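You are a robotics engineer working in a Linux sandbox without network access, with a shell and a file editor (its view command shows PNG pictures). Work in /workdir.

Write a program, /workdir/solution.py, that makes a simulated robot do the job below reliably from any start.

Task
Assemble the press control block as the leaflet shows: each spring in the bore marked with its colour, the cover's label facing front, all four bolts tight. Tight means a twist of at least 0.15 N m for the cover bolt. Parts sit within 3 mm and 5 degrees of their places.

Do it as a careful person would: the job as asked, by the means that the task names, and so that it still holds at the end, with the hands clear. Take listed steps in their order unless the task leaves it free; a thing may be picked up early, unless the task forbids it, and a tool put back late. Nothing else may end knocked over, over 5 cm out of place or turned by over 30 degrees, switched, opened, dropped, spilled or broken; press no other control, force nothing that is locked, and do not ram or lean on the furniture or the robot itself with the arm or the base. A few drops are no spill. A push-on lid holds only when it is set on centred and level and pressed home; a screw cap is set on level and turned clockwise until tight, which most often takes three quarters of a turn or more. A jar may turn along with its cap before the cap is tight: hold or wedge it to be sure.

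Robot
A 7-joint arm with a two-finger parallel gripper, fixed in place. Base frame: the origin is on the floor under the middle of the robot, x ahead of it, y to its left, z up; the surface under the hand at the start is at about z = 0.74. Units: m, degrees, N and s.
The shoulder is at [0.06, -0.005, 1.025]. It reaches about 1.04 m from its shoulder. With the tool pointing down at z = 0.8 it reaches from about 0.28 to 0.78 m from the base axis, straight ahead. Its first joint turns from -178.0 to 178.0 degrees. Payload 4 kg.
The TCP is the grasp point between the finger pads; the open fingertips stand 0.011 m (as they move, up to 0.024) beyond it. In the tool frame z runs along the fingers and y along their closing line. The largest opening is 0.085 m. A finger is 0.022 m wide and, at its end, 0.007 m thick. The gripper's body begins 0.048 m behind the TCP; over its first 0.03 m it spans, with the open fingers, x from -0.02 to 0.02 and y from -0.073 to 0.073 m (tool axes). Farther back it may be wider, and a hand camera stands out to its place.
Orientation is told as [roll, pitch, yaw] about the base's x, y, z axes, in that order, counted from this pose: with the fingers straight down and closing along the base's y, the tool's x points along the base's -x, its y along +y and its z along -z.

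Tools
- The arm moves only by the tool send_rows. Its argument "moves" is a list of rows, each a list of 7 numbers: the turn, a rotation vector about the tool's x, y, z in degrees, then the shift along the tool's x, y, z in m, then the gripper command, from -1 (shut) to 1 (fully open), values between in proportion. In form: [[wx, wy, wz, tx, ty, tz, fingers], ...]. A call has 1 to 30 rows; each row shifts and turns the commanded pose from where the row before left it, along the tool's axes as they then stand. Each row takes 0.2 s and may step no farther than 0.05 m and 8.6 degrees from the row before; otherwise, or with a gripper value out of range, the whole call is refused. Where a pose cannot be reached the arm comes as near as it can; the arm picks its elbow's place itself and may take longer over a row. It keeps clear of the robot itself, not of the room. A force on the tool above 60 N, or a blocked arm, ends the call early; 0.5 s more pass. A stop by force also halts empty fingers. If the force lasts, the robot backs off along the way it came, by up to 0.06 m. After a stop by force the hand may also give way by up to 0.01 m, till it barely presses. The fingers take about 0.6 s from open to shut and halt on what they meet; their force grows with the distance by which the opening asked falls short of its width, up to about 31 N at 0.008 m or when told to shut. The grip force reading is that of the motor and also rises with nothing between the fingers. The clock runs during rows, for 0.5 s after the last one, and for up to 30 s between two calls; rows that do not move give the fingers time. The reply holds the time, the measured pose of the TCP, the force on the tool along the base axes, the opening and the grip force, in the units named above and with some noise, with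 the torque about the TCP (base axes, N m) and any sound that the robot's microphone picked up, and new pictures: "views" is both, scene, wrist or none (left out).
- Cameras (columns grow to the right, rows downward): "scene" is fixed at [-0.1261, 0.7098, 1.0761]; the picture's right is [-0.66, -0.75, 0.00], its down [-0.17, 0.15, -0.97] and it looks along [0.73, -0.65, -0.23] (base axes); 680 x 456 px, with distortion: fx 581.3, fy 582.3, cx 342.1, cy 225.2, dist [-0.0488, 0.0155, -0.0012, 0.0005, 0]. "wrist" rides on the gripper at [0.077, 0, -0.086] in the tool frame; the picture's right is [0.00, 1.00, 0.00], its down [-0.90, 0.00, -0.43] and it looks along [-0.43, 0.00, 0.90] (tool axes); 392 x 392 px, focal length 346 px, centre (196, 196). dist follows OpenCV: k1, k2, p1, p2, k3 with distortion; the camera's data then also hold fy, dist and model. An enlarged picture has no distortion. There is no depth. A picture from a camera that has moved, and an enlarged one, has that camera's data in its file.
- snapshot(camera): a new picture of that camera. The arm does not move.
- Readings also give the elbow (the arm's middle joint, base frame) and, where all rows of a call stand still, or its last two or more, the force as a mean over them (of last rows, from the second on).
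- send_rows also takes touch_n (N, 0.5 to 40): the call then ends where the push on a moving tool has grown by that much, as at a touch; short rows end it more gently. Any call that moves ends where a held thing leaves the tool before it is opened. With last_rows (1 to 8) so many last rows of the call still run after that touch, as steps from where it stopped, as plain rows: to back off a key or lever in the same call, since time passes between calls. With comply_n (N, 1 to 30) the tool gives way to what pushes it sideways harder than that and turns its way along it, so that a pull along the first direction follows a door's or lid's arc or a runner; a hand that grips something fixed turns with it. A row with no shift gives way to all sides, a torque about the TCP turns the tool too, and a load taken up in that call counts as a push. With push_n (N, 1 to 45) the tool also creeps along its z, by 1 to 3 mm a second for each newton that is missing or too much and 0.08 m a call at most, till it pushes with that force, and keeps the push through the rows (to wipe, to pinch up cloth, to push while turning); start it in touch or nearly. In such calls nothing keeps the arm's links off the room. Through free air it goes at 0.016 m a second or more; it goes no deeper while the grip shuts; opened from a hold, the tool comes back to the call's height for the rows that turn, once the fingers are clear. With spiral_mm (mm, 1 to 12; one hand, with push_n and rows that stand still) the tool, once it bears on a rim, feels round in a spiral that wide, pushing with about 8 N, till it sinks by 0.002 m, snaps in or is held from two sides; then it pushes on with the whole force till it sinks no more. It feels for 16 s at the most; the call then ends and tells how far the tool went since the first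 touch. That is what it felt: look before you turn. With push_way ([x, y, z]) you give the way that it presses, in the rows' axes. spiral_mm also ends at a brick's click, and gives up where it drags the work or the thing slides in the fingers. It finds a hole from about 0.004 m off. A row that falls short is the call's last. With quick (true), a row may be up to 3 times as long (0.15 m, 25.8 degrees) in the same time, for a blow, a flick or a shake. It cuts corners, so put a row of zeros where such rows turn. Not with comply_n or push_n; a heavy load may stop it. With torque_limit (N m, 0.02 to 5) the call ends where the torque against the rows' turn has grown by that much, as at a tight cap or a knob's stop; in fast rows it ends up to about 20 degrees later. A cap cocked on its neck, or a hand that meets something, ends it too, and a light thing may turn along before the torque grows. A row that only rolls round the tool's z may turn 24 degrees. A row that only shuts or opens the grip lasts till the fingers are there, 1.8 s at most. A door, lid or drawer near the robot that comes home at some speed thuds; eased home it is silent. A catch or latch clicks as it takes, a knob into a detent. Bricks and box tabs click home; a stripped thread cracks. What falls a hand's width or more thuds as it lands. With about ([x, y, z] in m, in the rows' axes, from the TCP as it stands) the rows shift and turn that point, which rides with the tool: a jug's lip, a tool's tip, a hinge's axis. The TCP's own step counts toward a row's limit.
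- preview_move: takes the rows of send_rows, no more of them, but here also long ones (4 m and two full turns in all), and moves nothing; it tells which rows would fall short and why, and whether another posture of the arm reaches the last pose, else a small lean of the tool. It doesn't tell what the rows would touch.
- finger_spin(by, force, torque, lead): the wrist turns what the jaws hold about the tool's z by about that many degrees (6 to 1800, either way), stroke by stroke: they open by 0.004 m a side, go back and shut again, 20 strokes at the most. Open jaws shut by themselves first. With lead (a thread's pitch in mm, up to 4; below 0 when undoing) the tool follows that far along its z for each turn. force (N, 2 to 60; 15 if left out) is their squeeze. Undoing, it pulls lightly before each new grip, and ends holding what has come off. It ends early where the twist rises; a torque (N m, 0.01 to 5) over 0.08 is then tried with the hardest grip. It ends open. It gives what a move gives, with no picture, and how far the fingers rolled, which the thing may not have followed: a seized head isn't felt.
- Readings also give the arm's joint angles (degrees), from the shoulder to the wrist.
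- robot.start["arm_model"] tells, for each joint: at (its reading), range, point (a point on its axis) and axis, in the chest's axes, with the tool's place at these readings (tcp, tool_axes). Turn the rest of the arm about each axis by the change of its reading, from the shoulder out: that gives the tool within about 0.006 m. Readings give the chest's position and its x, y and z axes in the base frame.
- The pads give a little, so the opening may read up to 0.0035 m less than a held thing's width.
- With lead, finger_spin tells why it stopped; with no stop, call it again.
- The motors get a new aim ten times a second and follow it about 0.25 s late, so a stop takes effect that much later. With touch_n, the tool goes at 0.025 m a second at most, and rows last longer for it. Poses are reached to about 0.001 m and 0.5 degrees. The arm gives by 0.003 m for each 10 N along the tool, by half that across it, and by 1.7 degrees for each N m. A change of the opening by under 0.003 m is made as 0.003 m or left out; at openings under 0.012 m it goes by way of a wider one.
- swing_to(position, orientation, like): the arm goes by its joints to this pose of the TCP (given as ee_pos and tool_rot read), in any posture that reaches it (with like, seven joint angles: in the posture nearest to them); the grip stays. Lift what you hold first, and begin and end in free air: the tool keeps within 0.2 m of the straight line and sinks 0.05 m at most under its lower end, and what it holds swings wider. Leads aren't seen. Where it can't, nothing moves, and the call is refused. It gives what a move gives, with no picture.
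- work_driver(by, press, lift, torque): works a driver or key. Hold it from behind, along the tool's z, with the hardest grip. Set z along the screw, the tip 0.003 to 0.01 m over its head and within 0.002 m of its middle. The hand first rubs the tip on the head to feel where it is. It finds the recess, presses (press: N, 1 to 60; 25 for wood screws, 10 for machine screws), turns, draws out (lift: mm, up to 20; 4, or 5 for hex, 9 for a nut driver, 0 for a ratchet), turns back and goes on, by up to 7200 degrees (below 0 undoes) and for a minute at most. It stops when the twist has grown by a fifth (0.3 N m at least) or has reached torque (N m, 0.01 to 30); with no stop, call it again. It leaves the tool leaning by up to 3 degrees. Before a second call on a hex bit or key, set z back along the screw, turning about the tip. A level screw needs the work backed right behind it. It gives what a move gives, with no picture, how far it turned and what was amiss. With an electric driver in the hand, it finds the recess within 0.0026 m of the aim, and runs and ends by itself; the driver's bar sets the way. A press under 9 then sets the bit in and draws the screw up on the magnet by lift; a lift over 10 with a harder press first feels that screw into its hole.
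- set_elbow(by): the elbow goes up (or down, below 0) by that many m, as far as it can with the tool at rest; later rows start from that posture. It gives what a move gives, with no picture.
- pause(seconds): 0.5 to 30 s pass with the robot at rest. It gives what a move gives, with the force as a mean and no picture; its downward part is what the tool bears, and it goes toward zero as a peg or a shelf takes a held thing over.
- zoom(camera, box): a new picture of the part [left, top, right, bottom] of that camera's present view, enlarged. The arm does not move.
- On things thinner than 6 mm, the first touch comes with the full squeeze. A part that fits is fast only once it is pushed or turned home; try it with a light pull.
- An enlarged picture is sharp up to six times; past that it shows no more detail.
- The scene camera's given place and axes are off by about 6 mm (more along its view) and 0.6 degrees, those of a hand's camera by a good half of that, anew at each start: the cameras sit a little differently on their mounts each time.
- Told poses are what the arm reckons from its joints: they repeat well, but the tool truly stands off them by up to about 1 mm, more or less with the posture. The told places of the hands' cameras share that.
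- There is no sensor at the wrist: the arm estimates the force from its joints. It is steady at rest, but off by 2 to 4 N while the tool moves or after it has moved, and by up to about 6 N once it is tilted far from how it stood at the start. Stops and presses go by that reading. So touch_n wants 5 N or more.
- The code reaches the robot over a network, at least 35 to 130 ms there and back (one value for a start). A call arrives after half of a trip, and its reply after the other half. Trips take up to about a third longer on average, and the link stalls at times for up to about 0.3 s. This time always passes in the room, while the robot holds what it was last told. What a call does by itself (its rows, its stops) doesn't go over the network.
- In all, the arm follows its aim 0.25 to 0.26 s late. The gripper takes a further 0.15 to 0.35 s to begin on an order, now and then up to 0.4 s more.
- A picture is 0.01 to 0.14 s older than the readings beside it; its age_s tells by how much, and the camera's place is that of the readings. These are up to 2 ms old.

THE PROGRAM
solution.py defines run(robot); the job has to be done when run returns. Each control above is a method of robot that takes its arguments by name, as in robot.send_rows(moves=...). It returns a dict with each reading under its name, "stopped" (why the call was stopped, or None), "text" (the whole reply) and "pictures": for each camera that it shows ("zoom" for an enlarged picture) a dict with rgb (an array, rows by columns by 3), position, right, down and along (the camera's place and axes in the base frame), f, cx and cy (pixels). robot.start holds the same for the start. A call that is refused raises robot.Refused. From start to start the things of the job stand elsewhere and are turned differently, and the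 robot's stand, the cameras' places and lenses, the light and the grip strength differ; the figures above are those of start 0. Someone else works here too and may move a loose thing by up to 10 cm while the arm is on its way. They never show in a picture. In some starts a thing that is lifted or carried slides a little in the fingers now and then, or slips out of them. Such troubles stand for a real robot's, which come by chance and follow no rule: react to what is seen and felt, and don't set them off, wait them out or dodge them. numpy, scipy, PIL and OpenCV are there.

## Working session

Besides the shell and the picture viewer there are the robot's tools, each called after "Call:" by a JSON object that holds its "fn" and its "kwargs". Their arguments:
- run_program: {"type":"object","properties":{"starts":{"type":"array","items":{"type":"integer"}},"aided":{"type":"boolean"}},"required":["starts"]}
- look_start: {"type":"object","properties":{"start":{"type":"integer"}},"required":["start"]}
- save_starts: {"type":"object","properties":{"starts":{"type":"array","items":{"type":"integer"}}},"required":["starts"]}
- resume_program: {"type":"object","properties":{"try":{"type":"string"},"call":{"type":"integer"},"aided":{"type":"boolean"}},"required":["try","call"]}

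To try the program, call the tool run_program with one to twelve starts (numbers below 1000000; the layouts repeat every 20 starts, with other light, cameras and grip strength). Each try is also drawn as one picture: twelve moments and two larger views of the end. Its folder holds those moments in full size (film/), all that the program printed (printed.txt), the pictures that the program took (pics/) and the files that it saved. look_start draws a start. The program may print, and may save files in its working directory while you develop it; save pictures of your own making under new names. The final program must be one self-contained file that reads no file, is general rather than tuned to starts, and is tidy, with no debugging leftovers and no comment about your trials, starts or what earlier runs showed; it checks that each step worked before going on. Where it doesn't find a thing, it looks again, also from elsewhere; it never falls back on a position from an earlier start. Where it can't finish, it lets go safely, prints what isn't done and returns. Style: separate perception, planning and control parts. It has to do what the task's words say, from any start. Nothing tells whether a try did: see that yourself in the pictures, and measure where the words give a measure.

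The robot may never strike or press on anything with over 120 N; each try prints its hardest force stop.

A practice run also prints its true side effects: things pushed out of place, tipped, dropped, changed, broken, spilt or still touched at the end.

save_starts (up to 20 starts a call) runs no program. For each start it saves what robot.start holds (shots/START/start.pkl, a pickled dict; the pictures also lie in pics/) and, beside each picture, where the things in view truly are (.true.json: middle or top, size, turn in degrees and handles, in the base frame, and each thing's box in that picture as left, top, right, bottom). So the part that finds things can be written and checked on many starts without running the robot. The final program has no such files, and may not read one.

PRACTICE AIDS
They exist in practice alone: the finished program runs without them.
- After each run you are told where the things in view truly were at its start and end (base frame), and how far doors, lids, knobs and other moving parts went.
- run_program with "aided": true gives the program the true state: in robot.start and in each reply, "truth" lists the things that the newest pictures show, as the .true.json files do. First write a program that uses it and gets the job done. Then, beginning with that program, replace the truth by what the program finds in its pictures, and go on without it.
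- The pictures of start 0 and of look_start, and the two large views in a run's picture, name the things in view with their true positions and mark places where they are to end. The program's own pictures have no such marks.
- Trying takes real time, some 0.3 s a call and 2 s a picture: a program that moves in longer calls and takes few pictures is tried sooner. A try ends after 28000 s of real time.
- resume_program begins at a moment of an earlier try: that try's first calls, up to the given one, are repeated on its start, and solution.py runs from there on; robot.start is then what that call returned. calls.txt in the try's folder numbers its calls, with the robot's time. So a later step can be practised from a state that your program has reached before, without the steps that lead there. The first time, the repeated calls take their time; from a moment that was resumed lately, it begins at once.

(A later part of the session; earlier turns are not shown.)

```bash
cd /workdir; ls; ls dev src runs; cat src/a_model.py; cat src/b_view.py; cat dev/build.py
```

```text
dev
pics
runs
shots
solution.py
src
start0
dev:
build.py
geo1.py
main.py
rect.npy
rings.py
sheet.py
sheet0.png
sheet1.png
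sheet2.png
sheet3.png
sheetw.png
survey_x.py
t.png
tiles.py
xlib.py

runs:
002_start1
003_start0
004_start0
005_start0
006_start0
007_start0
008_start0
009_start0
010_start0
011_start0
012_start0
013_start0
014_start0
015_start0

src:
a_model.py
b_view.py
"""Assemble the press control block: cages, poppets, springs, orifice, dowels, cover and bolts.

The file has five sections: the parts' drawings, perception, planning, control and the job.
Lengths are in metres and angles in degrees; positions are in the robot's base frame.
"""
from dataclasses import dataclass, field, replace
from functools import cached_property
from itertools import product

import cv2
import numpy as np
from scipy.optimize import least_squares
from scipy.spatial.transform import Rotation

# ======================================================================================
# The parts' drawings
# ======================================================================================

MM = 0.001
UP = np.array([0.0, 0.0, 1.0])
NOMINAL_TABLE = 0.74

# The block's frame lies in the middle of its top: x from its front to its back, y to the left.
BLOCK_SIZE = np.array([84, 200, 56]) * MM
BORE_PITCH = 56 * MM
BORE_RADIUS = 15.7 * MM
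MARK_X = -34.5 * MM
MARK_RADIUS = 6.5 * MM
ORIFICE_HOLE = (16 * MM, -28 * MM)
DOWEL_HOLES = ((16 * MM, 28 * MM), (-16 * MM, -28 * MM))
BOLT_HOLES = tuple((x * MM, y * MM) for x, y in ((18, 82), (-18, -82), (-18, 82), (18, -82)))
COLOURS = ("green", "red", "blue")

# The cover's frame is laid like the block's, so its label faces along -x.
COVER_SIZE = np.array([56, 184, 32]) * MM


def unit(v):
    return v / np.linalg.norm(v, axis=-1, keepdims=True)


def wrap(angle):
    return (angle + 180.0) % 360.0 - 180.0


def turn_z(angle):
    c, s = np.cos(np.radians(angle)), np.sin(np.radians(angle))
    return np.array([[c, -s, 0.0], [s, c, 0.0], [0.0, 0.0, 1.0]])


def turn_y(angle):
    c, s = np.cos(np.radians(angle)), np.sin(np.radians(angle))
    return np.array([[c, 0.0, s], [0.0, 1.0, 0.0], [-s, 0.0, c]])


def bearing(v):
    return float(np.degrees(np.arctan2(v[1], v[0])))


def flat_distance(p, q):
    return float(np.hypot(p[0] - q[0], p[1] - q[1]))


@dataclass
class Frame:
    """A level frame: its origin and its turn about the vertical."""
    origin: np.ndarray
    yaw: float

    def point(self, x, y, z=0.0):
        return self.origin + turn_z(self.yaw) @ (x, y, z)

    def local(self, points):
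        return (points - self.origin) @ turn_z(self.yaw)


TOOL_DOWN = np.diag([-1.0, 1.0, -1.0])
CAMERA_PLACE = np.array([0.077, 0.0, -0.086])
CAMERA_ALONG = unit(np.array([-0.4293, 0.0, 0.9031]))
CAMERA_AXES = np.array([(0, 1, 0), np.cross(CAMERA_ALONG, (0, 1, 0)), CAMERA_ALONG]).T
FULL_OPENING = 0.085


def fingertip(opening):
    """How far the fingertips stand beyond the TCP."""
    return float(np.interp(opening, [0, 0.02, 0.04, 0.06, 0.085],
                           [0.024, 0.0235, 0.0215, 0.018, 0.011]))


def finger_boxes(opening):
    """Boxes around the finger on the tool's +y side, as their lowest and highest corners."""
    pad, tip = opening / 2, fingertip(opening)
    return [((-0.011, pad, tip - 0.016), (0.011, pad + 0.008, tip)),
            ((-0.011, pad, tip - 0.036), (0.011, pad + 0.015, tip - 0.016)),
            ((-0.018, pad, tip - 0.056), (0.018, pad + 0.028, tip - 0.036))]


def finger_corners(opening, margin=1.5 * MM):
    """The corners of both fingers' boxes in the tool's frame."""
    return [np.array(list(product(*zip(np.subtract(low, margin), np.add(high, margin))))) * side
            for low, high in finger_boxes(opening) for side in ((1, 1, 1), (1, -1, 1))]


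@dataclass
class Pose:
    """A tool pose with a level closing line. A positive lean lifts the camera over the TCP."""
    place: np.ndarray
    heading: float
    lean: float = 0.0

    @property
    def axes(self):
        return turn_z(self.heading) @ turn_y(self.lean) @ TOOL_DOWN

    def moved(self, by):
        return replace(self, place=self.place + by)

    def at_height(self, z):
        return replace(self, place=np.array([self.place[0], self.place[1], z]))

    def toward(self, other, share):
        return Pose(self.place + share * (other.place - self.place),
                    self.heading + share * (other.heading - self.heading),
                    self.lean + share * (other.lean - self.lean))


# ======================================================================================
# Perception
# ======================================================================================

class View:
    """A picture of the hand camera, with the error of the camera's mount taken out."""

    def __init__(self, picture, opening, mount):
        self.rgb = picture["rgb"].astype(np.float32)
        self.focal = float(picture["f"])
        self.centre = np.array([picture["cx"], picture["cy"]], float)
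        self.opening = opening
        told = np.array([picture["right"], picture["down"], picture["along"]], float).T
        self.told_axes = Rotation.from_matrix(told).as_matrix()
        self.told_place = np.array(picture["position"], float)
        self.tool_axes = self.told_axes @ CAMERA_AXES.T
        self.tool_place = self.told_place - self.tool_axes @ CAMERA_PLACE
        self.set_mount(mount)

    def set_mount(self, mount):
        self.place = self.told_place + self.told_axes @ mount[:3]
        self.axes = self.told_axes @ Rotation.from_rotvec(mount[3:]).as_matrix()

    def project(self, points):
        seen = (points - self.place) @ self.axes
        return self.centre - 0.5 + self.focal * seen[..., :2] / np.maximum(seen[..., 2:], 1e-3)

    def on_level(self, pixels, z):
        """Where the pixels' rays meet the level plane at height z."""
        slope = (np.asarray(pixels, float) + 0.5 - self.centre) / self.focal
        rays = slope @ self.axes[:, :2].T + self.axes[:, 2]
        return self.place + rays * ((z - self.place[2]) / np.minimum(rays[..., 2:], -1e-3))

    def pixel_size(self, point):
        return float((point - self.place) @ self.axes[:, 2]) / self.focal

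    def pick(self, image, pixels):
        """The image's values at the pixels; zero outside of it."""
        flat = pixels.reshape(-1, 2).astype(np.float32)
        count = len(flat)
        grid = np.resize(flat, (count // 1024 + 1, 1024, 2))
        values = cv2.remap(image, grid, None, cv2.INTER_LINEAR, borderValue=0)
        return values.reshape(-1, *image.shape[2:])[:count].reshape(
            *pixels.shape[:-1], *image.shape[2:])

    def sample(self, image, points):
        return self.pick(image, self.project(points))

    @cached_property
    def clear(self):
        """One where the fingers don't hide the room."""
        mask = np.ones(self.rgb.shape[:2], np.float32)
        for corners in finger_corners(self.opening):
            pixels = self.project(self.tool_place + corners @ self.tool_axes.T)
            cv2.fillConvexPoly(mask, cv2.convexHull(pixels.round().astype(np.int32)), 0)
        return mask

    @cached_property
    def gradients(self):
        smooth = cv2.GaussianBlur(np.sqrt(self.rgb + 8), (0, 0), 1.1)
        return [cv2.Sobel(smooth, cv2.CV_32F, *order, scale=1 / 8) for order in ((1, 0), (0, 1))]

    def edge_strength(self, pixels, normals):
        """How sharply the picture changes across the normals at the pixels."""
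        along_x, along_y = (self.pick(image, pixels) for image in self.gradients)
        across = along_x * normals[..., :1] + along_y * normals[..., 1:]
        beside = along_x * normals[..., 1:] - along_y * normals[..., :1]
        return np.maximum(np.linalg.norm(across, axis=-1) - np.linalg.norm(beside, axis=-1), 0)

    @cached_property
    def colours(self):
        """Masks of the paints that occur in the job."""
        red, green, blue = cv2.split(cv2.GaussianBlur(self.rgb, (0, 0), 0.7) + 6)
        return {"red": (green < 0.5 * red) & (blue < 0.55 * red),
                "green": (red < 0.55 * green) & (blue < 0.8 * green),
                "blue": (red < 0.55 * blue) & (green < 0.75 * blue),
                "brass": (blue < 0.55 * green) & (green > 0.55 * red) & (green < 1.05 * red)}


# ---- Fitting outlines to edges ----

FAINT_EDGE = 0.12


@dataclass
class Outline:
    """Points on a thing's edges and the edges' directions there."""
    points: np.ndarray
    tangents: np.ndarray

    def __add__(self, other):
        return Outline(np.vstack([self.points, other.points]),
                       np.vstack([self.tangents, other.tangents]))

    def placed(self, origin, axes=np.eye(3)):
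        return Outline(origin + self.points @ axes.T, self.tangents @ axes.T)

    def only(self, keep):
        return Outline(self.points[keep], self.tangents[keep])

    def seen_in(self, view):
        """The points' pixels and the edges' normals in the picture."""
        pixels = view.project(self.points)
        ahead = unit(view.project(self.points + 0.1 * MM * self.tangents) - pixels + 1e-9)
        return pixels, ahead[:, ::-1] * (1, -1)


def arc(radius, centre=(0, 0, 0), middle=0.0, span=360.0, count=40):
    """A level arc around the bearing `middle`."""
    count = max(4, round(count * span / 360))
    angles = np.radians(middle + span * ((np.arange(count) + 0.5) / count - 0.5))
    cos, sin, zero = np.cos(angles), np.sin(angles), np.zeros(count)
    return Outline(np.asarray(centre) + radius * np.c_[cos, sin, zero], np.c_[-sin, cos, zero])


def line(start, end, count):
    points = np.linspace(start, end, count + 2)[1:-1]
    return Outline(points, np.tile(unit(np.subtract(end, start)), (count, 1)))


def joined(outlines):
    outlines = list(outlines)
    return sum(outlines[1:], outlines[0])


def edge_score(strength):
    return np.mean(strength / (strength + 2 * FAINT_EDGE), axis=-1)


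def best_shift(view, outline, shifts):
    """The one of the shifts that lays the outline best on the picture's edges."""
    _, normals = outline.seen_in(view)
    scores = [edge_score(view.edge_strength(view.project(outline.points + some[:, None]), normals))
              for some in np.array_split(shifts, len(shifts) // 1000 + 1)]
    return shifts[np.argmax(np.concatenate(scores))]


def level_shifts(reach, step):
    ticks = np.arange(-reach, reach + step / 2, step)
    x, y = np.meshgrid(ticks, ticks)
    return np.c_[x.ravel(), y.ravel(), np.zeros(x.size)][np.hypot(x, y).ravel() <= reach]


def nearest_edges(view, outline, reach):
    """For each point: its pixel, its normal, the way to the nearest edge and that edge's weight."""
    pixels, normals = outline.seen_in(view)
    offsets = np.arange(-reach - 0.5, reach + 0.6, 0.5)
    strength = view.edge_strength(pixels[:, None] + offsets[:, None] * normals[:, None],
                                  normals[:, None])
    before, middle, after = strength[:, :-2], strength[:, 1:-1], strength[:, 2:]
    peaks = np.where((middle >= before) & (middle > after), middle, 0)
    peaks = peaks / (peaks + FAINT_EDGE)
    rows = np.arange(len(pixels))
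    best = np.argmax(peaks * np.exp(-0.5 * (offsets[1:-1] / reach) ** 2), axis=1)
    a, b, c = before[rows, best], middle[rows, best], after[rows, best]
    fine = np.clip(0.25 * (a - c) / np.minimum(a - 2 * b + c, -1e-6), -0.25, 0.25)
    return pixels, normals, offsets[1:-1][best] + fine, peaks[rows, best]


def fit_outline(views, outline_of, guess, spread):
    """Adjust the parameters of `outline_of` to the edges in the views.

    `spread` tells how far each parameter may be off. Returns the parameters and the share of
    the outline that lies on edges.
    """
    guess, spread = np.asarray(guess, float), np.asarray(spread, float)
    values = guess
    for reach in (4.0, 2.5, 1.5):
        found = [nearest_edges(view, outline_of(values), reach) for view in views]

        def misfit(scaled):
            points = outline_of(guess + scaled * spread).points
            gaps = [weight * (np.sum((view.project(points) - pixels) * normals, axis=1) - offset)
                    for view, (pixels, normals, offset, weight) in zip(views, found)]
            return np.concatenate(gaps + [0.5 * scaled])

        fit = least_squares(misfit, (values - guess) / spread, loss="cauchy", f_scale=0.25 * reach)
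        values = guess + fit.x * spread
    found = [nearest_edges(view, outline_of(values), 2.5) for view in views]
    share = np.mean([(np.abs(offset) < 1.3) & (weight > 0.5) for _, _, offset, weight in found])
    return values, float(share)


def locate(view, outline, near, reach):
    """Find an outline that lies level within `reach` of `near`: its place and how well it fits."""
    step = max(1.5 * view.pixel_size(near), reach / 45)
    rough = near + best_shift(view, outline.placed(near), level_shifts(reach, step))
    shift, share = fit_outline([view], lambda xy: outline.placed(rough + (*xy, 0)),
                               (0, 0), (MM, MM))
    return rough + (*shift, 0), share


import glob,sys
src=''.join(open(f).read() for f in sorted(glob.glob('/workdir/src/*.py')))
open('/workdir/dev/main.py','w').write(src)
for h in sys.argv[1:]: src+='\n\n'+open(f'/workdir/dev/{h}.py').read()
open('/workdir/solution.py','w').write(src)
```

```bash
cd /workdir; cat dev/xlib.py; cat dev/rings.py; cat dev/geo1.py; cat dev/tiles.py
```

```text
import numpy as np, time, cv2, pickle
from scipy.spatial.transform import Rotation as Rot
R0=np.diag([-1.,1,-1])
def rpy2R(a): return Rot.from_euler('xyz',a,degrees=True).as_matrix()@R0
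def R2rpy(R): return Rot.from_matrix(R@R0).as_euler('xyz',degrees=True)
def toolR(yaw,tilt=0): return rpy2R([0,tilt,yaw])
CAM=np.array([0.077,0,-0.086])
class X:
    def __init__(s,robot):
        s.r=robot; s.g=1.; s.upd(robot.start); s.log=[]; s.t0=time.time()
    def upd(s,r):
        s.last=r; s.p=np.array(r['ee_pos']); s.R=rpy2R(r['tool_rot']); return r
    def brief(s,tag=''):
        r=s.last; print(tag,'t',r['time'],'real %.0f'%(time.time()-s.t0),r['ee_pos'],r['tool_rot'],'F',r['ft_force'],'w',r['grip_width'],r['gripper_force'],'q',r['joint angles'],r['stopped'])
    def rows(s,p,R,step=0.045,n=1):
        rv=Rot.from_matrix(s.R.T@R).as_rotvec(degrees=True); d=np.array(p)-s.p
        n=max(n,int(np.ceil(max(np.linalg.norm(rv)/8.4,np.linalg.norm(d)/step))))
        out=[];Rc=s.R.copy()
        for i in range(n):
            out.append([*(rv/n),*(Rc.T@d/n),s.g]); Rc=Rc@Rot.from_rotvec(rv/n,degrees=True).as_matrix()
        return [[float(v) for v in r] for r in out]
    def go(s,p,R=None,step=0.045,**k):
        R=s.R if R is None else R
        rows=s.rows(p,R,step)
        for i in range(0,len(rows),30): s.upd(s.r.send_rows(moves=rows[i:i+30],**k))
        return s.last
    def swing(s,p,R,like=None):
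        k={} if like is None else dict(like=like)
        return s.upd(s.r.swing_to(position=[float(v) for v in p],orientation=[float(v) for v in R2rpy(R)],**k))
    def grip(s,w):
        s.g=float(np.clip(w/0.0425-1,-1,1)); return s.upd(s.r.send_rows(moves=[[0,0,0,0,0,0,s.g]]))
    def snap(s,tag='',cam='wrist',box=None):
        r=s.r.snapshot(camera=cam) if box is None else s.r.zoom(camera=cam,box=[float(v) for v in box])
        pic=list(r['pictures'].values())[0]
        s.log.append(dict(tag=tag,pic=pic,p=s.p.copy(),R=s.R.copy(),q=s.last['joint angles'],w=s.last['grip_width'],truth=r.get('truth')))
        return pic
    def mosaic(s,name,box=(0,0,392,392),n=2,cam='wrist'):
        l,t,r,b=box; w=(r-l)/n; h=(b-t)/n
        rows=[np.hstack([s.snap(name,cam,[l+j*w,t+i*h,l+(j+1)*w,t+(i+1)*h])['rgb'] for j in range(n)]) for i in range(n)]
        cv2.imwrite(name+'.png',np.vstack(rows)[...,::-1])
    def save(s): pickle.dump(s.log,open('log.pkl','wb'))
def proj(pic,P):
    d=np.asarray(P)-pic['position']; z=d@pic['along']
    return np.stack([pic['f']*(d@pic['right'])/z+pic['cx'],pic['f']*(d@pic['down'])/z+pic['cy']],-1)
def wrap(a): return (a+180)%360-180
def az(p): return np.degrees(np.arctan2(p[1],p[0]-0.06))
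def tip(w): return np.interp(w,[0,.02,.04,.06,.085],[.024,.0235,.0215,.018,.011])
class Y(X):
    def __init__(s,robot):
        super().__init__(robot)
        q=robot.start['joint angles']; yaw=robot.start['tool_rot'][2]
        rel=wrap(yaw-az(s.p)-180)
        if abs(rel-q[6])>180: rel+=360*np.sign(q[6])
        s.psi=az(s.p)+rel+180; s.tau=robot.start["tool_rot"][1]
    def to(s,p,psi=None,tau=None,step=0.048,**k):
        p=np.array(p,float)
        psi=s.psi if psi is None else az(p)+180+wrap(psi-az(p)-180); tau=s.tau if tau is None else tau
        n=max(1,int(np.ceil(max(np.hypot(psi-s.psi,tau-s.tau)/7.8,np.linalg.norm(p-s.p)/step))))
        rows=[];pc,Rc=s.p,s.R
        for i in range(1,n+1):
            t=i/n;pn=s.p+(p-s.p)*t;Rn=toolR(s.psi+(psi-s.psi)*t,s.tau+(tau-s.tau)*t)
            rows.append([float(v) for v in (*Rot.from_matrix(Rc.T@Rn).as_rotvec(degrees=True),*(Rc.T@(pn-pc)),s.g)]);pc,Rc=pn,Rn
        for i in range(0,n,30): s.upd(s.r.send_rows(moves=rows[i:i+30],**k))
        s.psi,s.tau=psi,tau
        return s.last
    def box(s,P,half):
        R=s.R; c=s.p+R@CAM; pic=dict(position=c,right=R[:,1],down=R@[-.903,0,-.4293],along=R@[-.4293,0,.903],f=345.5,cx=196,cy=196)
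        u=proj(pic,P); h=min(196,max(33,345.5*half/((np.array(P)-c)@pic['along'])))
        u=np.clip(u,h,392-h); return [u[0]-h,u[1]-h,u[0]+h,u[1]+h]
    def zoom(s,tag,P,half): return s.snap(tag,box=s.box(P,half))
class Z(Y):
    """tracks the commanded pose"""
    def __init__(s,robot):
        super().__init__(robot); s.cp=s.p.copy(); s.cR=s.R.copy(); s.g=float(np.clip(s.last['grip_width']/0.0425-1,-1,1))
        if s.last['gripper_force']>10: s.g=-1.
    def to(s,p,psi=None,tau=None,step=0.048,still=0,**k):
        p=np.array(p,float)
        psi=s.psi if psi is None else az(p)+180+wrap(psi-az(p)-180); tau=s.tau if tau is None else tau
        n=max(1,int(np.ceil(max(np.hypot(psi-s.psi,tau-s.tau)/7.8,np.linalg.norm(p-s.cp)/step))))
        rows=[];pc,Rc=s.cp,s.cR
        for i in range(1,n+1):
            t=i/n;pn=s.cp+(p-s.cp)*t;Rn=toolR(s.psi+(psi-s.psi)*t,s.tau+(tau-s.tau)*t)
            rows.append([float(v) for v in (*Rot.from_matrix(Rc.T@Rn).as_rotvec(degrees=True),*(Rc.T@(pn-pc)),s.g)]);pc,Rc=pn,Rn
        rows+=[[0,0,0,0,0,0,s.g]]*still
        for i in range(0,len(rows),30): s.upd(s.r.send_rows(moves=rows[i:i+30],**k))
        s.psi,s.tau=psi,tau; s.cp,s.cR=pc,Rc
        if s.last['stopped']: s.cp,s.cR=s.p.copy(),s.R.copy()
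        return s.last
    def brief(s,tag=''):
        r=s.last; print(tag,'t',r['time'],'p',r['ee_pos'],'err',np.round((s.p-s.cp)*1000,1),np.round(Rot.from_matrix(s.R@s.cR.T).as_rotvec(degrees=True),1),'F',r['ft_force'],'w',r['grip_width'],r['gripper_force'],r['stopped'] or '',s.extra())
    def extra(s):
        std=('time','ee_pos','tool_rot','ft_force','wrist_torque','grip_w','gripper_f','joint a','elbow','chest')
        return ' | '.join(l for l in s.last['text'].split('\n') if not l.startswith(std))
class W(Z):
    def to(s,p,psi=None,tau=None,**k):
        r=super().to(p,psi,tau,**k)
        if not r['stopped'] and (np.linalg.norm(s.p-s.cp)>0.004 or Rot.from_matrix(s.R@s.cR.T).magnitude()>0.03):
            s.brief('SHORT'); s.cp,s.cR=s.p.copy(),s.R.copy()
        return r
    def extra(s):
        return ' | '.join(l[:60] for l in super().extra().split(' | ') if not l.startswith(("joints allow","mean force","stopped in")))
def reach(p,psi,tau): return np.linalg.norm(np.array(p)-0.3095*toolR(psi,tau)[:,2]-[.06,0,1.025])
def sync(x):
    x.cp,x.cR=x.p.copy(),x.R.copy(); r=x.last['tool_rot']; rel=wrap(r[2]-az(x.p)-180); q7=x.last['joint angles'][6]
    if abs(rel-q7)>180: rel+=360*np.sign(q7)
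    x.psi=az(x.p)+180+rel; x.tau=r[1]
import pickle,sys; sys.path.insert(0,'dev')
from main import *
mount=np.array(eval(sys.argv[1]))
L={e['tag']:e for r in ('006','008','010') for e in pickle.load(open(f'runs/{r}_start0/log.pkl','rb'))}
ims=[]
for tag,top,R in (('cage0_pre',(.359,.377,.794),15.5),('pop_pre',(.68,.412,.794),9),('green_pre',(.605,.335,.785),6),('brass_pre',(.513,.109,.764),6),('dowel1_pre',(.717,.024,.77),5),('bolt_pre',(.625,-.16,.798),6.5)):
    v=View(L[tag]['pic'],L[tag]['w'],mount); top=np.array(top)
    c,sh=locate(v,arc(R*MM-(0.8*MM if R!=6.5 else 0),count=80),top,.002)
    print(tag,(c-top)*1000,sh)
    ang=np.radians(np.arange(0,360,1.)); rr=np.arange(0,R+2,0.05)
    P=c+rr[:,None,None]*MM*np.stack([np.cos(ang),np.sin(ang),0*ang],-1)
    a=v.sample(v.rgb,P); k=int((R+2-8.5)/.05) if R>7 else 0
    if R>10: k=int(7.5/.05)
    a=np.clip(255*(a/255)**.7,0,255).astype(np.uint8)[k:]; a=cv2.resize(a,(500,int(len(a)*2)))
    for r in range(int(k*.05)+1,int(R+2)): y=int((r/.05-k)*2); cv2.line(a,(0,y),(14,y),(255,255,0)); cv2.line(a,(245,y),(255,y),(255,255,0)); cv2.putText(a,str(r),(16,y+4),0,.4,(255,255,0))
    ims.append(np.pad(a,((0,410-len(a)),(0,4),(0,0))))
cv2.imwrite('dev/t.png',np.vstack([np.hstack(ims[:3]),np.hstack(ims[3:])])[...,::-1])
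import pickle, numpy as np, cv2, sys
sys.path.insert(0,'dev')
from xlib import *
from scipy.optimize import least_squares
L=pickle.load(open('runs/005_start0/log.pkl','rb'))
def dots(pic):
    a=cv2.GaussianBlur(pic['rgb'].astype(np.float32),(0,0),0.8); r,g,b=a[...,0],a[...,1],a[...,2]
    out={}
    for n,sc in (('g',(g-np.maximum(r,b))/(g+20)),('r',(r-np.maximum(g,b))/(r+20)),('b',(b-np.maximum(r,g))/(b+20))):
        m=(sc>0.25).astype(np.uint8)
        k,lab,st,ce=cv2.connectedComponentsWithStats(m)
        for i in range(1,k):
            x,y,w,h,A=st[i]
            if A<60 or x<2 or y<2 or x+w>390 or y+h>390: continue
            d=np.array([(ce[i][0]+.5-pic['cx'])/pic['f'],(ce[i][1]+.5-pic['cy'])/pic['f'],1])@np.array([pic['right'],pic['down'],pic['along']])
            P=pic['position']+d*(0.79-pic['position'][2])/d[2]
            if np.linalg.norm(P[:2]-{'g':[.545,.21],'r':[.545,.15],'b':[.545,.09]}[n])<0.02 and A/(w*h)>0.65: out[n]=ce[i]+.5
    return out
obs=[]
for e in L:
    if e['tag']=='leaf': continue
    for n,uv in dots(e['pic']).items(): obs.append((e,n,uv))
print(len(obs))
def corr(e,x):
    p=dict(e['pic']); M=np.array([p['right'],p['down'],p['along']]).T
    p['position']=p['position']+M@x[:3]; M=M@Rot.from_rotvec(x[3:6]).as_matrix()
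    p['right'],p['down'],p['along']=M.T; return p
def res(x):
    c=x[6:9];yaw=x[9];s=0.056+1e-4*x[10];u=np.array([-np.sin(yaw),np.cos(yaw),0])
    out=[]
    for e,n,uv in obs:
        p=corr(e,x); P=c+u*s*{'g':1,'r':0,'b':-1}[n]
        out+=list((proj(p,P)-uv)/p['f']*np.linalg.norm(P-p['position'])*1000/0.2)
    return np.r_[out,x[:3]/0.003,x[3:6]/0.006,x[10]*1e3]
s=least_squares(res,np.r_[np.zeros(6),.545,.15,.79,0,.056],x_scale=0.001)
print(repr(s.x))
print(np.sqrt(np.diag(np.linalg.inv(s.jac.T@s.jac)))*1000)
x=s.x
# rectify
u=np.array([-np.sin(x[9]),np.cos(x[9]),0]); v=np.array([np.cos(x[9]),np.sin(x[9]),0])
S=7
A,B=np.meshgrid(np.arange(-110*S,110*S)/S/1000,np.arange(-15*S,85*S)/S/1000)
P=x[6:9]+A[...,None]*u+B[...,None]*v
ims=[]
for tag in ('top','blk270'):
    acc=np.zeros(A.shape+(3,),np.uint8)
    for e in L:
        if e['tag']==tag:
            q=(proj(corr(e,x),P)-.5).astype(np.float32)
            im=cv2.remap(e['pic']['rgb'],q[...,0],q[...,1],cv2.INTER_LINEAR,borderMode=cv2.BORDER_REPLICATE)
            ok=(q>=-.5).all(-1)&(q<=391.5).all(-1); acc[ok]=im[ok]
    ims.append(acc)
np.save('dev/rect.npy',np.array(ims))
cv2.imwrite('dev/t.png',np.vstack(ims)[...,::-1])
import pickle,sys,numpy as np,cv2,re
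run=sys.argv[1]; pat=sys.argv[2] if len(sys.argv)>2 else '.'; n=int(sys.argv[3]) if len(sys.argv)>3 else 4
L=[e for e in pickle.load(open(f'runs/{run}/log.pkl','rb')) if re.search(pat,e['tag'])]
ims=[]
for e in L:
    a=cv2.resize(e['pic']['rgb'],(392,392)).copy(); cv2.putText(a,e['tag'],(4,16),0,.55,(255,255,0),1); ims.append(a)
while len(ims)%n: ims.append(ims[0]*0)
cv2.imwrite('dev/t.png',np.vstack([np.hstack(ims[i:i+n]) for i in range(0,len(ims),n)])[...,::-1])
```

```bash
cd /workdir; python3 dev/build.py; python3 dev/rings.py "[-1.527e-4,9.35e-4,7.96e-3,-4.08e-3,-2.0e-4,-5.6e-4]"
```

```text
cage0_pre [1.08958969 0.04358557 0.        ] 0.4
pop_pre [1.07277059 0.30928623 0.        ] 0.575
green_pre [ 0.28785389 -0.66640526  0.        ] 0.775
brass_pre [ 0.18194012 -0.52041697  0.        ] 0.5875
dowel1_pre [0.31876047 0.04156374 0.        ] 0.4625
bolt_pre [ 0.7924856  -0.43631766  0.        ] 0.9875
```

View /workdir/dev/t.png

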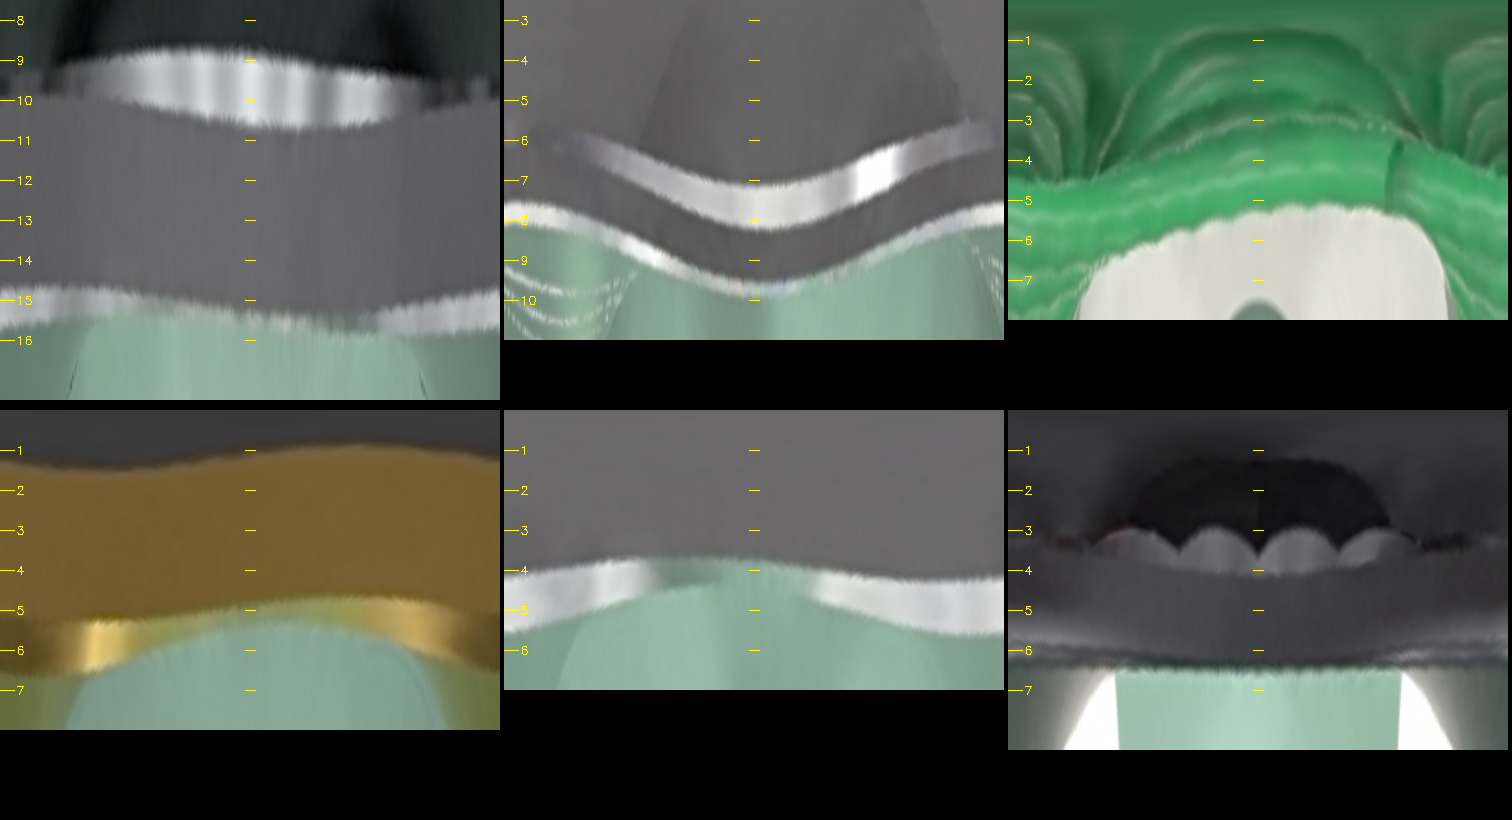

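```bash
cd /workdir; cp dev/t.png dev/t_rings.png; python3 - <<'E'
import pickle
for r in ('006','008','010','011'):
    print(r,[e['tag'] for e in pickle.load(open(f'runs/{r}_start0/log.pkl','rb'))])
E
```

```text
006 ['cage0_pre', 'cage0_hand', 'cage0_hover', 'cage0_done', 'cage1_pre', 'cage1_hand', 'cage1_hover', 'cage1_done', 'cage2_pre', 'cage2_hand', 'cage2_hover', 'cage2_done']
008 ['', 'pop_pre', 'pop_hand', 'pop_hover', 'pop_done', 'green_pre', 'green_hand', 'green_hover', 'green_done', 'red_pre', 'red_hand', 'red_hover', 'red_done', 'blue pop_pre', 'blue pop_hand', 'blue pop_hover', 'blue pop_done', 'brass_pre', 'brass_hand', 'brass_hover', 'brass_done', 'dowel0_pre', 'dowel0_hand', 'dowel0_hover', 'dowel0_done', 'dowel1_pre', 'dowel1_hand', 'dowel1_hover', 'dowel1_done']
010 ['', 'brass_pre', 'brass_hand', 'brass_hover', 'brass_done', 'dowel0_pre', 'dowel0_hand', 'dowel0_hover', 'dowel0_done', 'dowel1_pre', 'dowel1_hand', 'dowel1_hover', 'dowel1_done', 'cover_pre', 'cover_hand', 'cover_hover', 'cover_hover', 'cover_done', 'bolt_pre', 'bolt_hand', 'bolt_hover', 'spun', 'spun', 'spun']
011 ['', 'cover_pre', 'cover_hand', 'cover_hover', 'cover_hover', 'cover_done', 'bolt_pre', 'bolt_hand', 'bolt_hover', 'spun', 'spun', 'spun']
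```

```bash
cd /workdir; python3 - <<'E'
import pickle,cv2,numpy as np
L={e['tag']:e for r in ('006','008','010','011') for e in pickle.load(open(f'runs/{r}_start0/log.pkl','rb'))}
rows=[]
for k in ('cage1','pop','red','dowel1'):
    rows.append(np.hstack([L[k+'_'+s]['pic']['rgb'] for s in ('pre','hand','hover','done')]))
cv2.imwrite('dev/t.png',np.vstack(rows)[...,::-1])
rows=[np.hstack([L[k]['pic']['rgb'] for k in ks]) for ks in (('brass_pre','brass_hand','brass_hover','brass_done'),('cover_pre','cover_hand','cover_hover','cover_done'),('bolt_pre','bolt_hand','bolt_hover','spun'))]
cv2.imwrite('dev/t2.png',np.vstack(rows)[...,::-1])
E
```

```text
Traceback (most recent call last):
  File "<stdin>", line 7, in <module>
ValueError: all the input array dimensions except for the concatenation axis must match exactly, but along dimension 0, the array at index 0 has size 392 and the array at index 2 has size 455
```

View /workdir/dev/t.png

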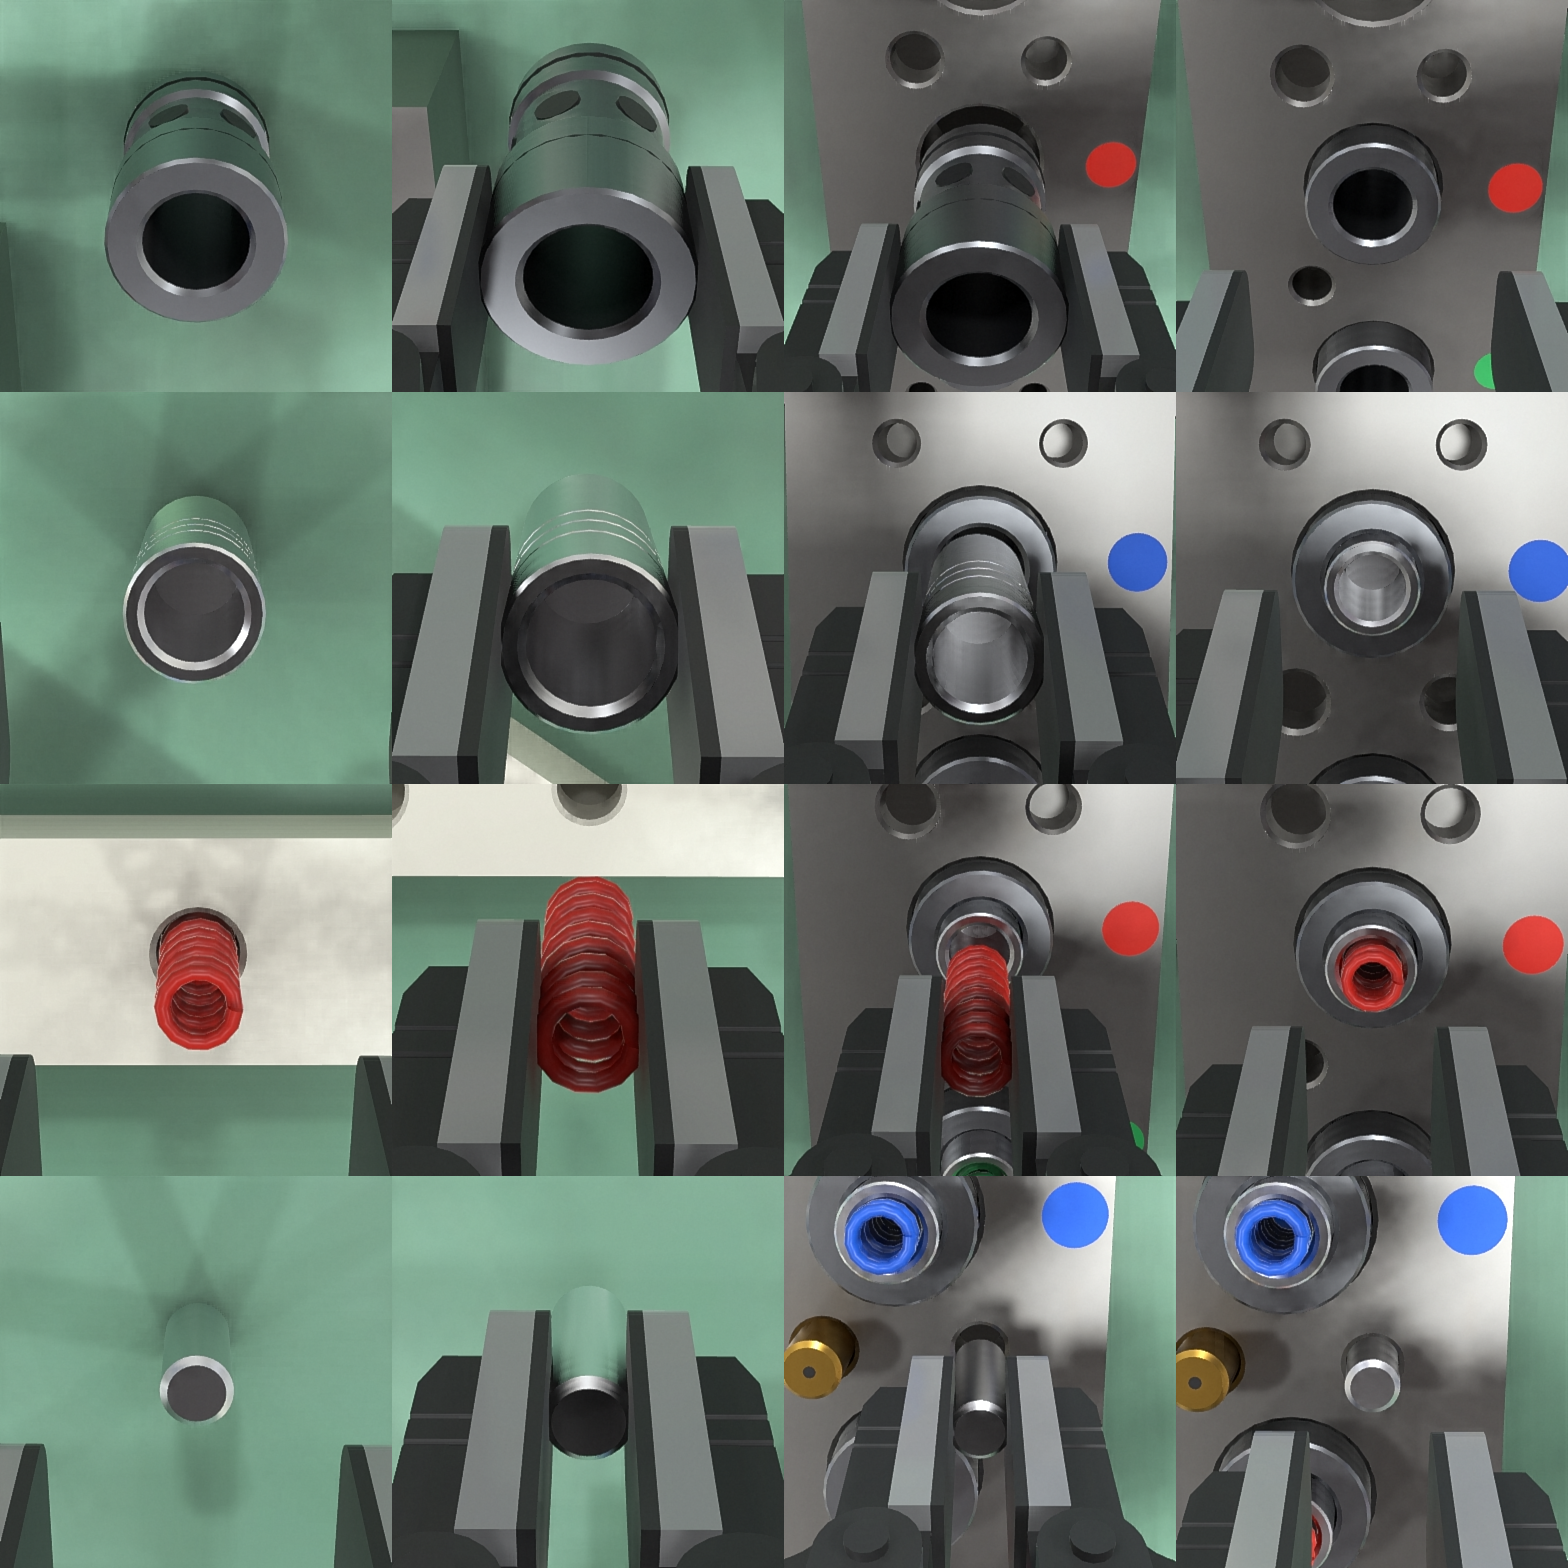

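View /workdir/dev/t2.png

```text
The path /workdir/dev/t2.png does not exist. Please provide a valid path.
```

```bash
cd /workdir; python3 - <<'E'
import pickle,cv2,numpy as np
L={e['tag']:e for r in ('006','008','010','011') for e in pickle.load(open(f'runs/{r}_start0/log.pkl','rb'))}
rows=[np.hstack([cv2.resize(L[k]['pic']['rgb'],(392,392)) for k in ks]) for ks in (('brass_pre','brass_hand','brass_hover','brass_done'),('cover_pre','cover_hand','cover_hover','cover_done'),('bolt_pre','bolt_hand','bolt_hover','spun'))]
cv2.imwrite('dev/t2.png',np.vstack(rows)[...,::-1])
E
```

```text
(no output)
```

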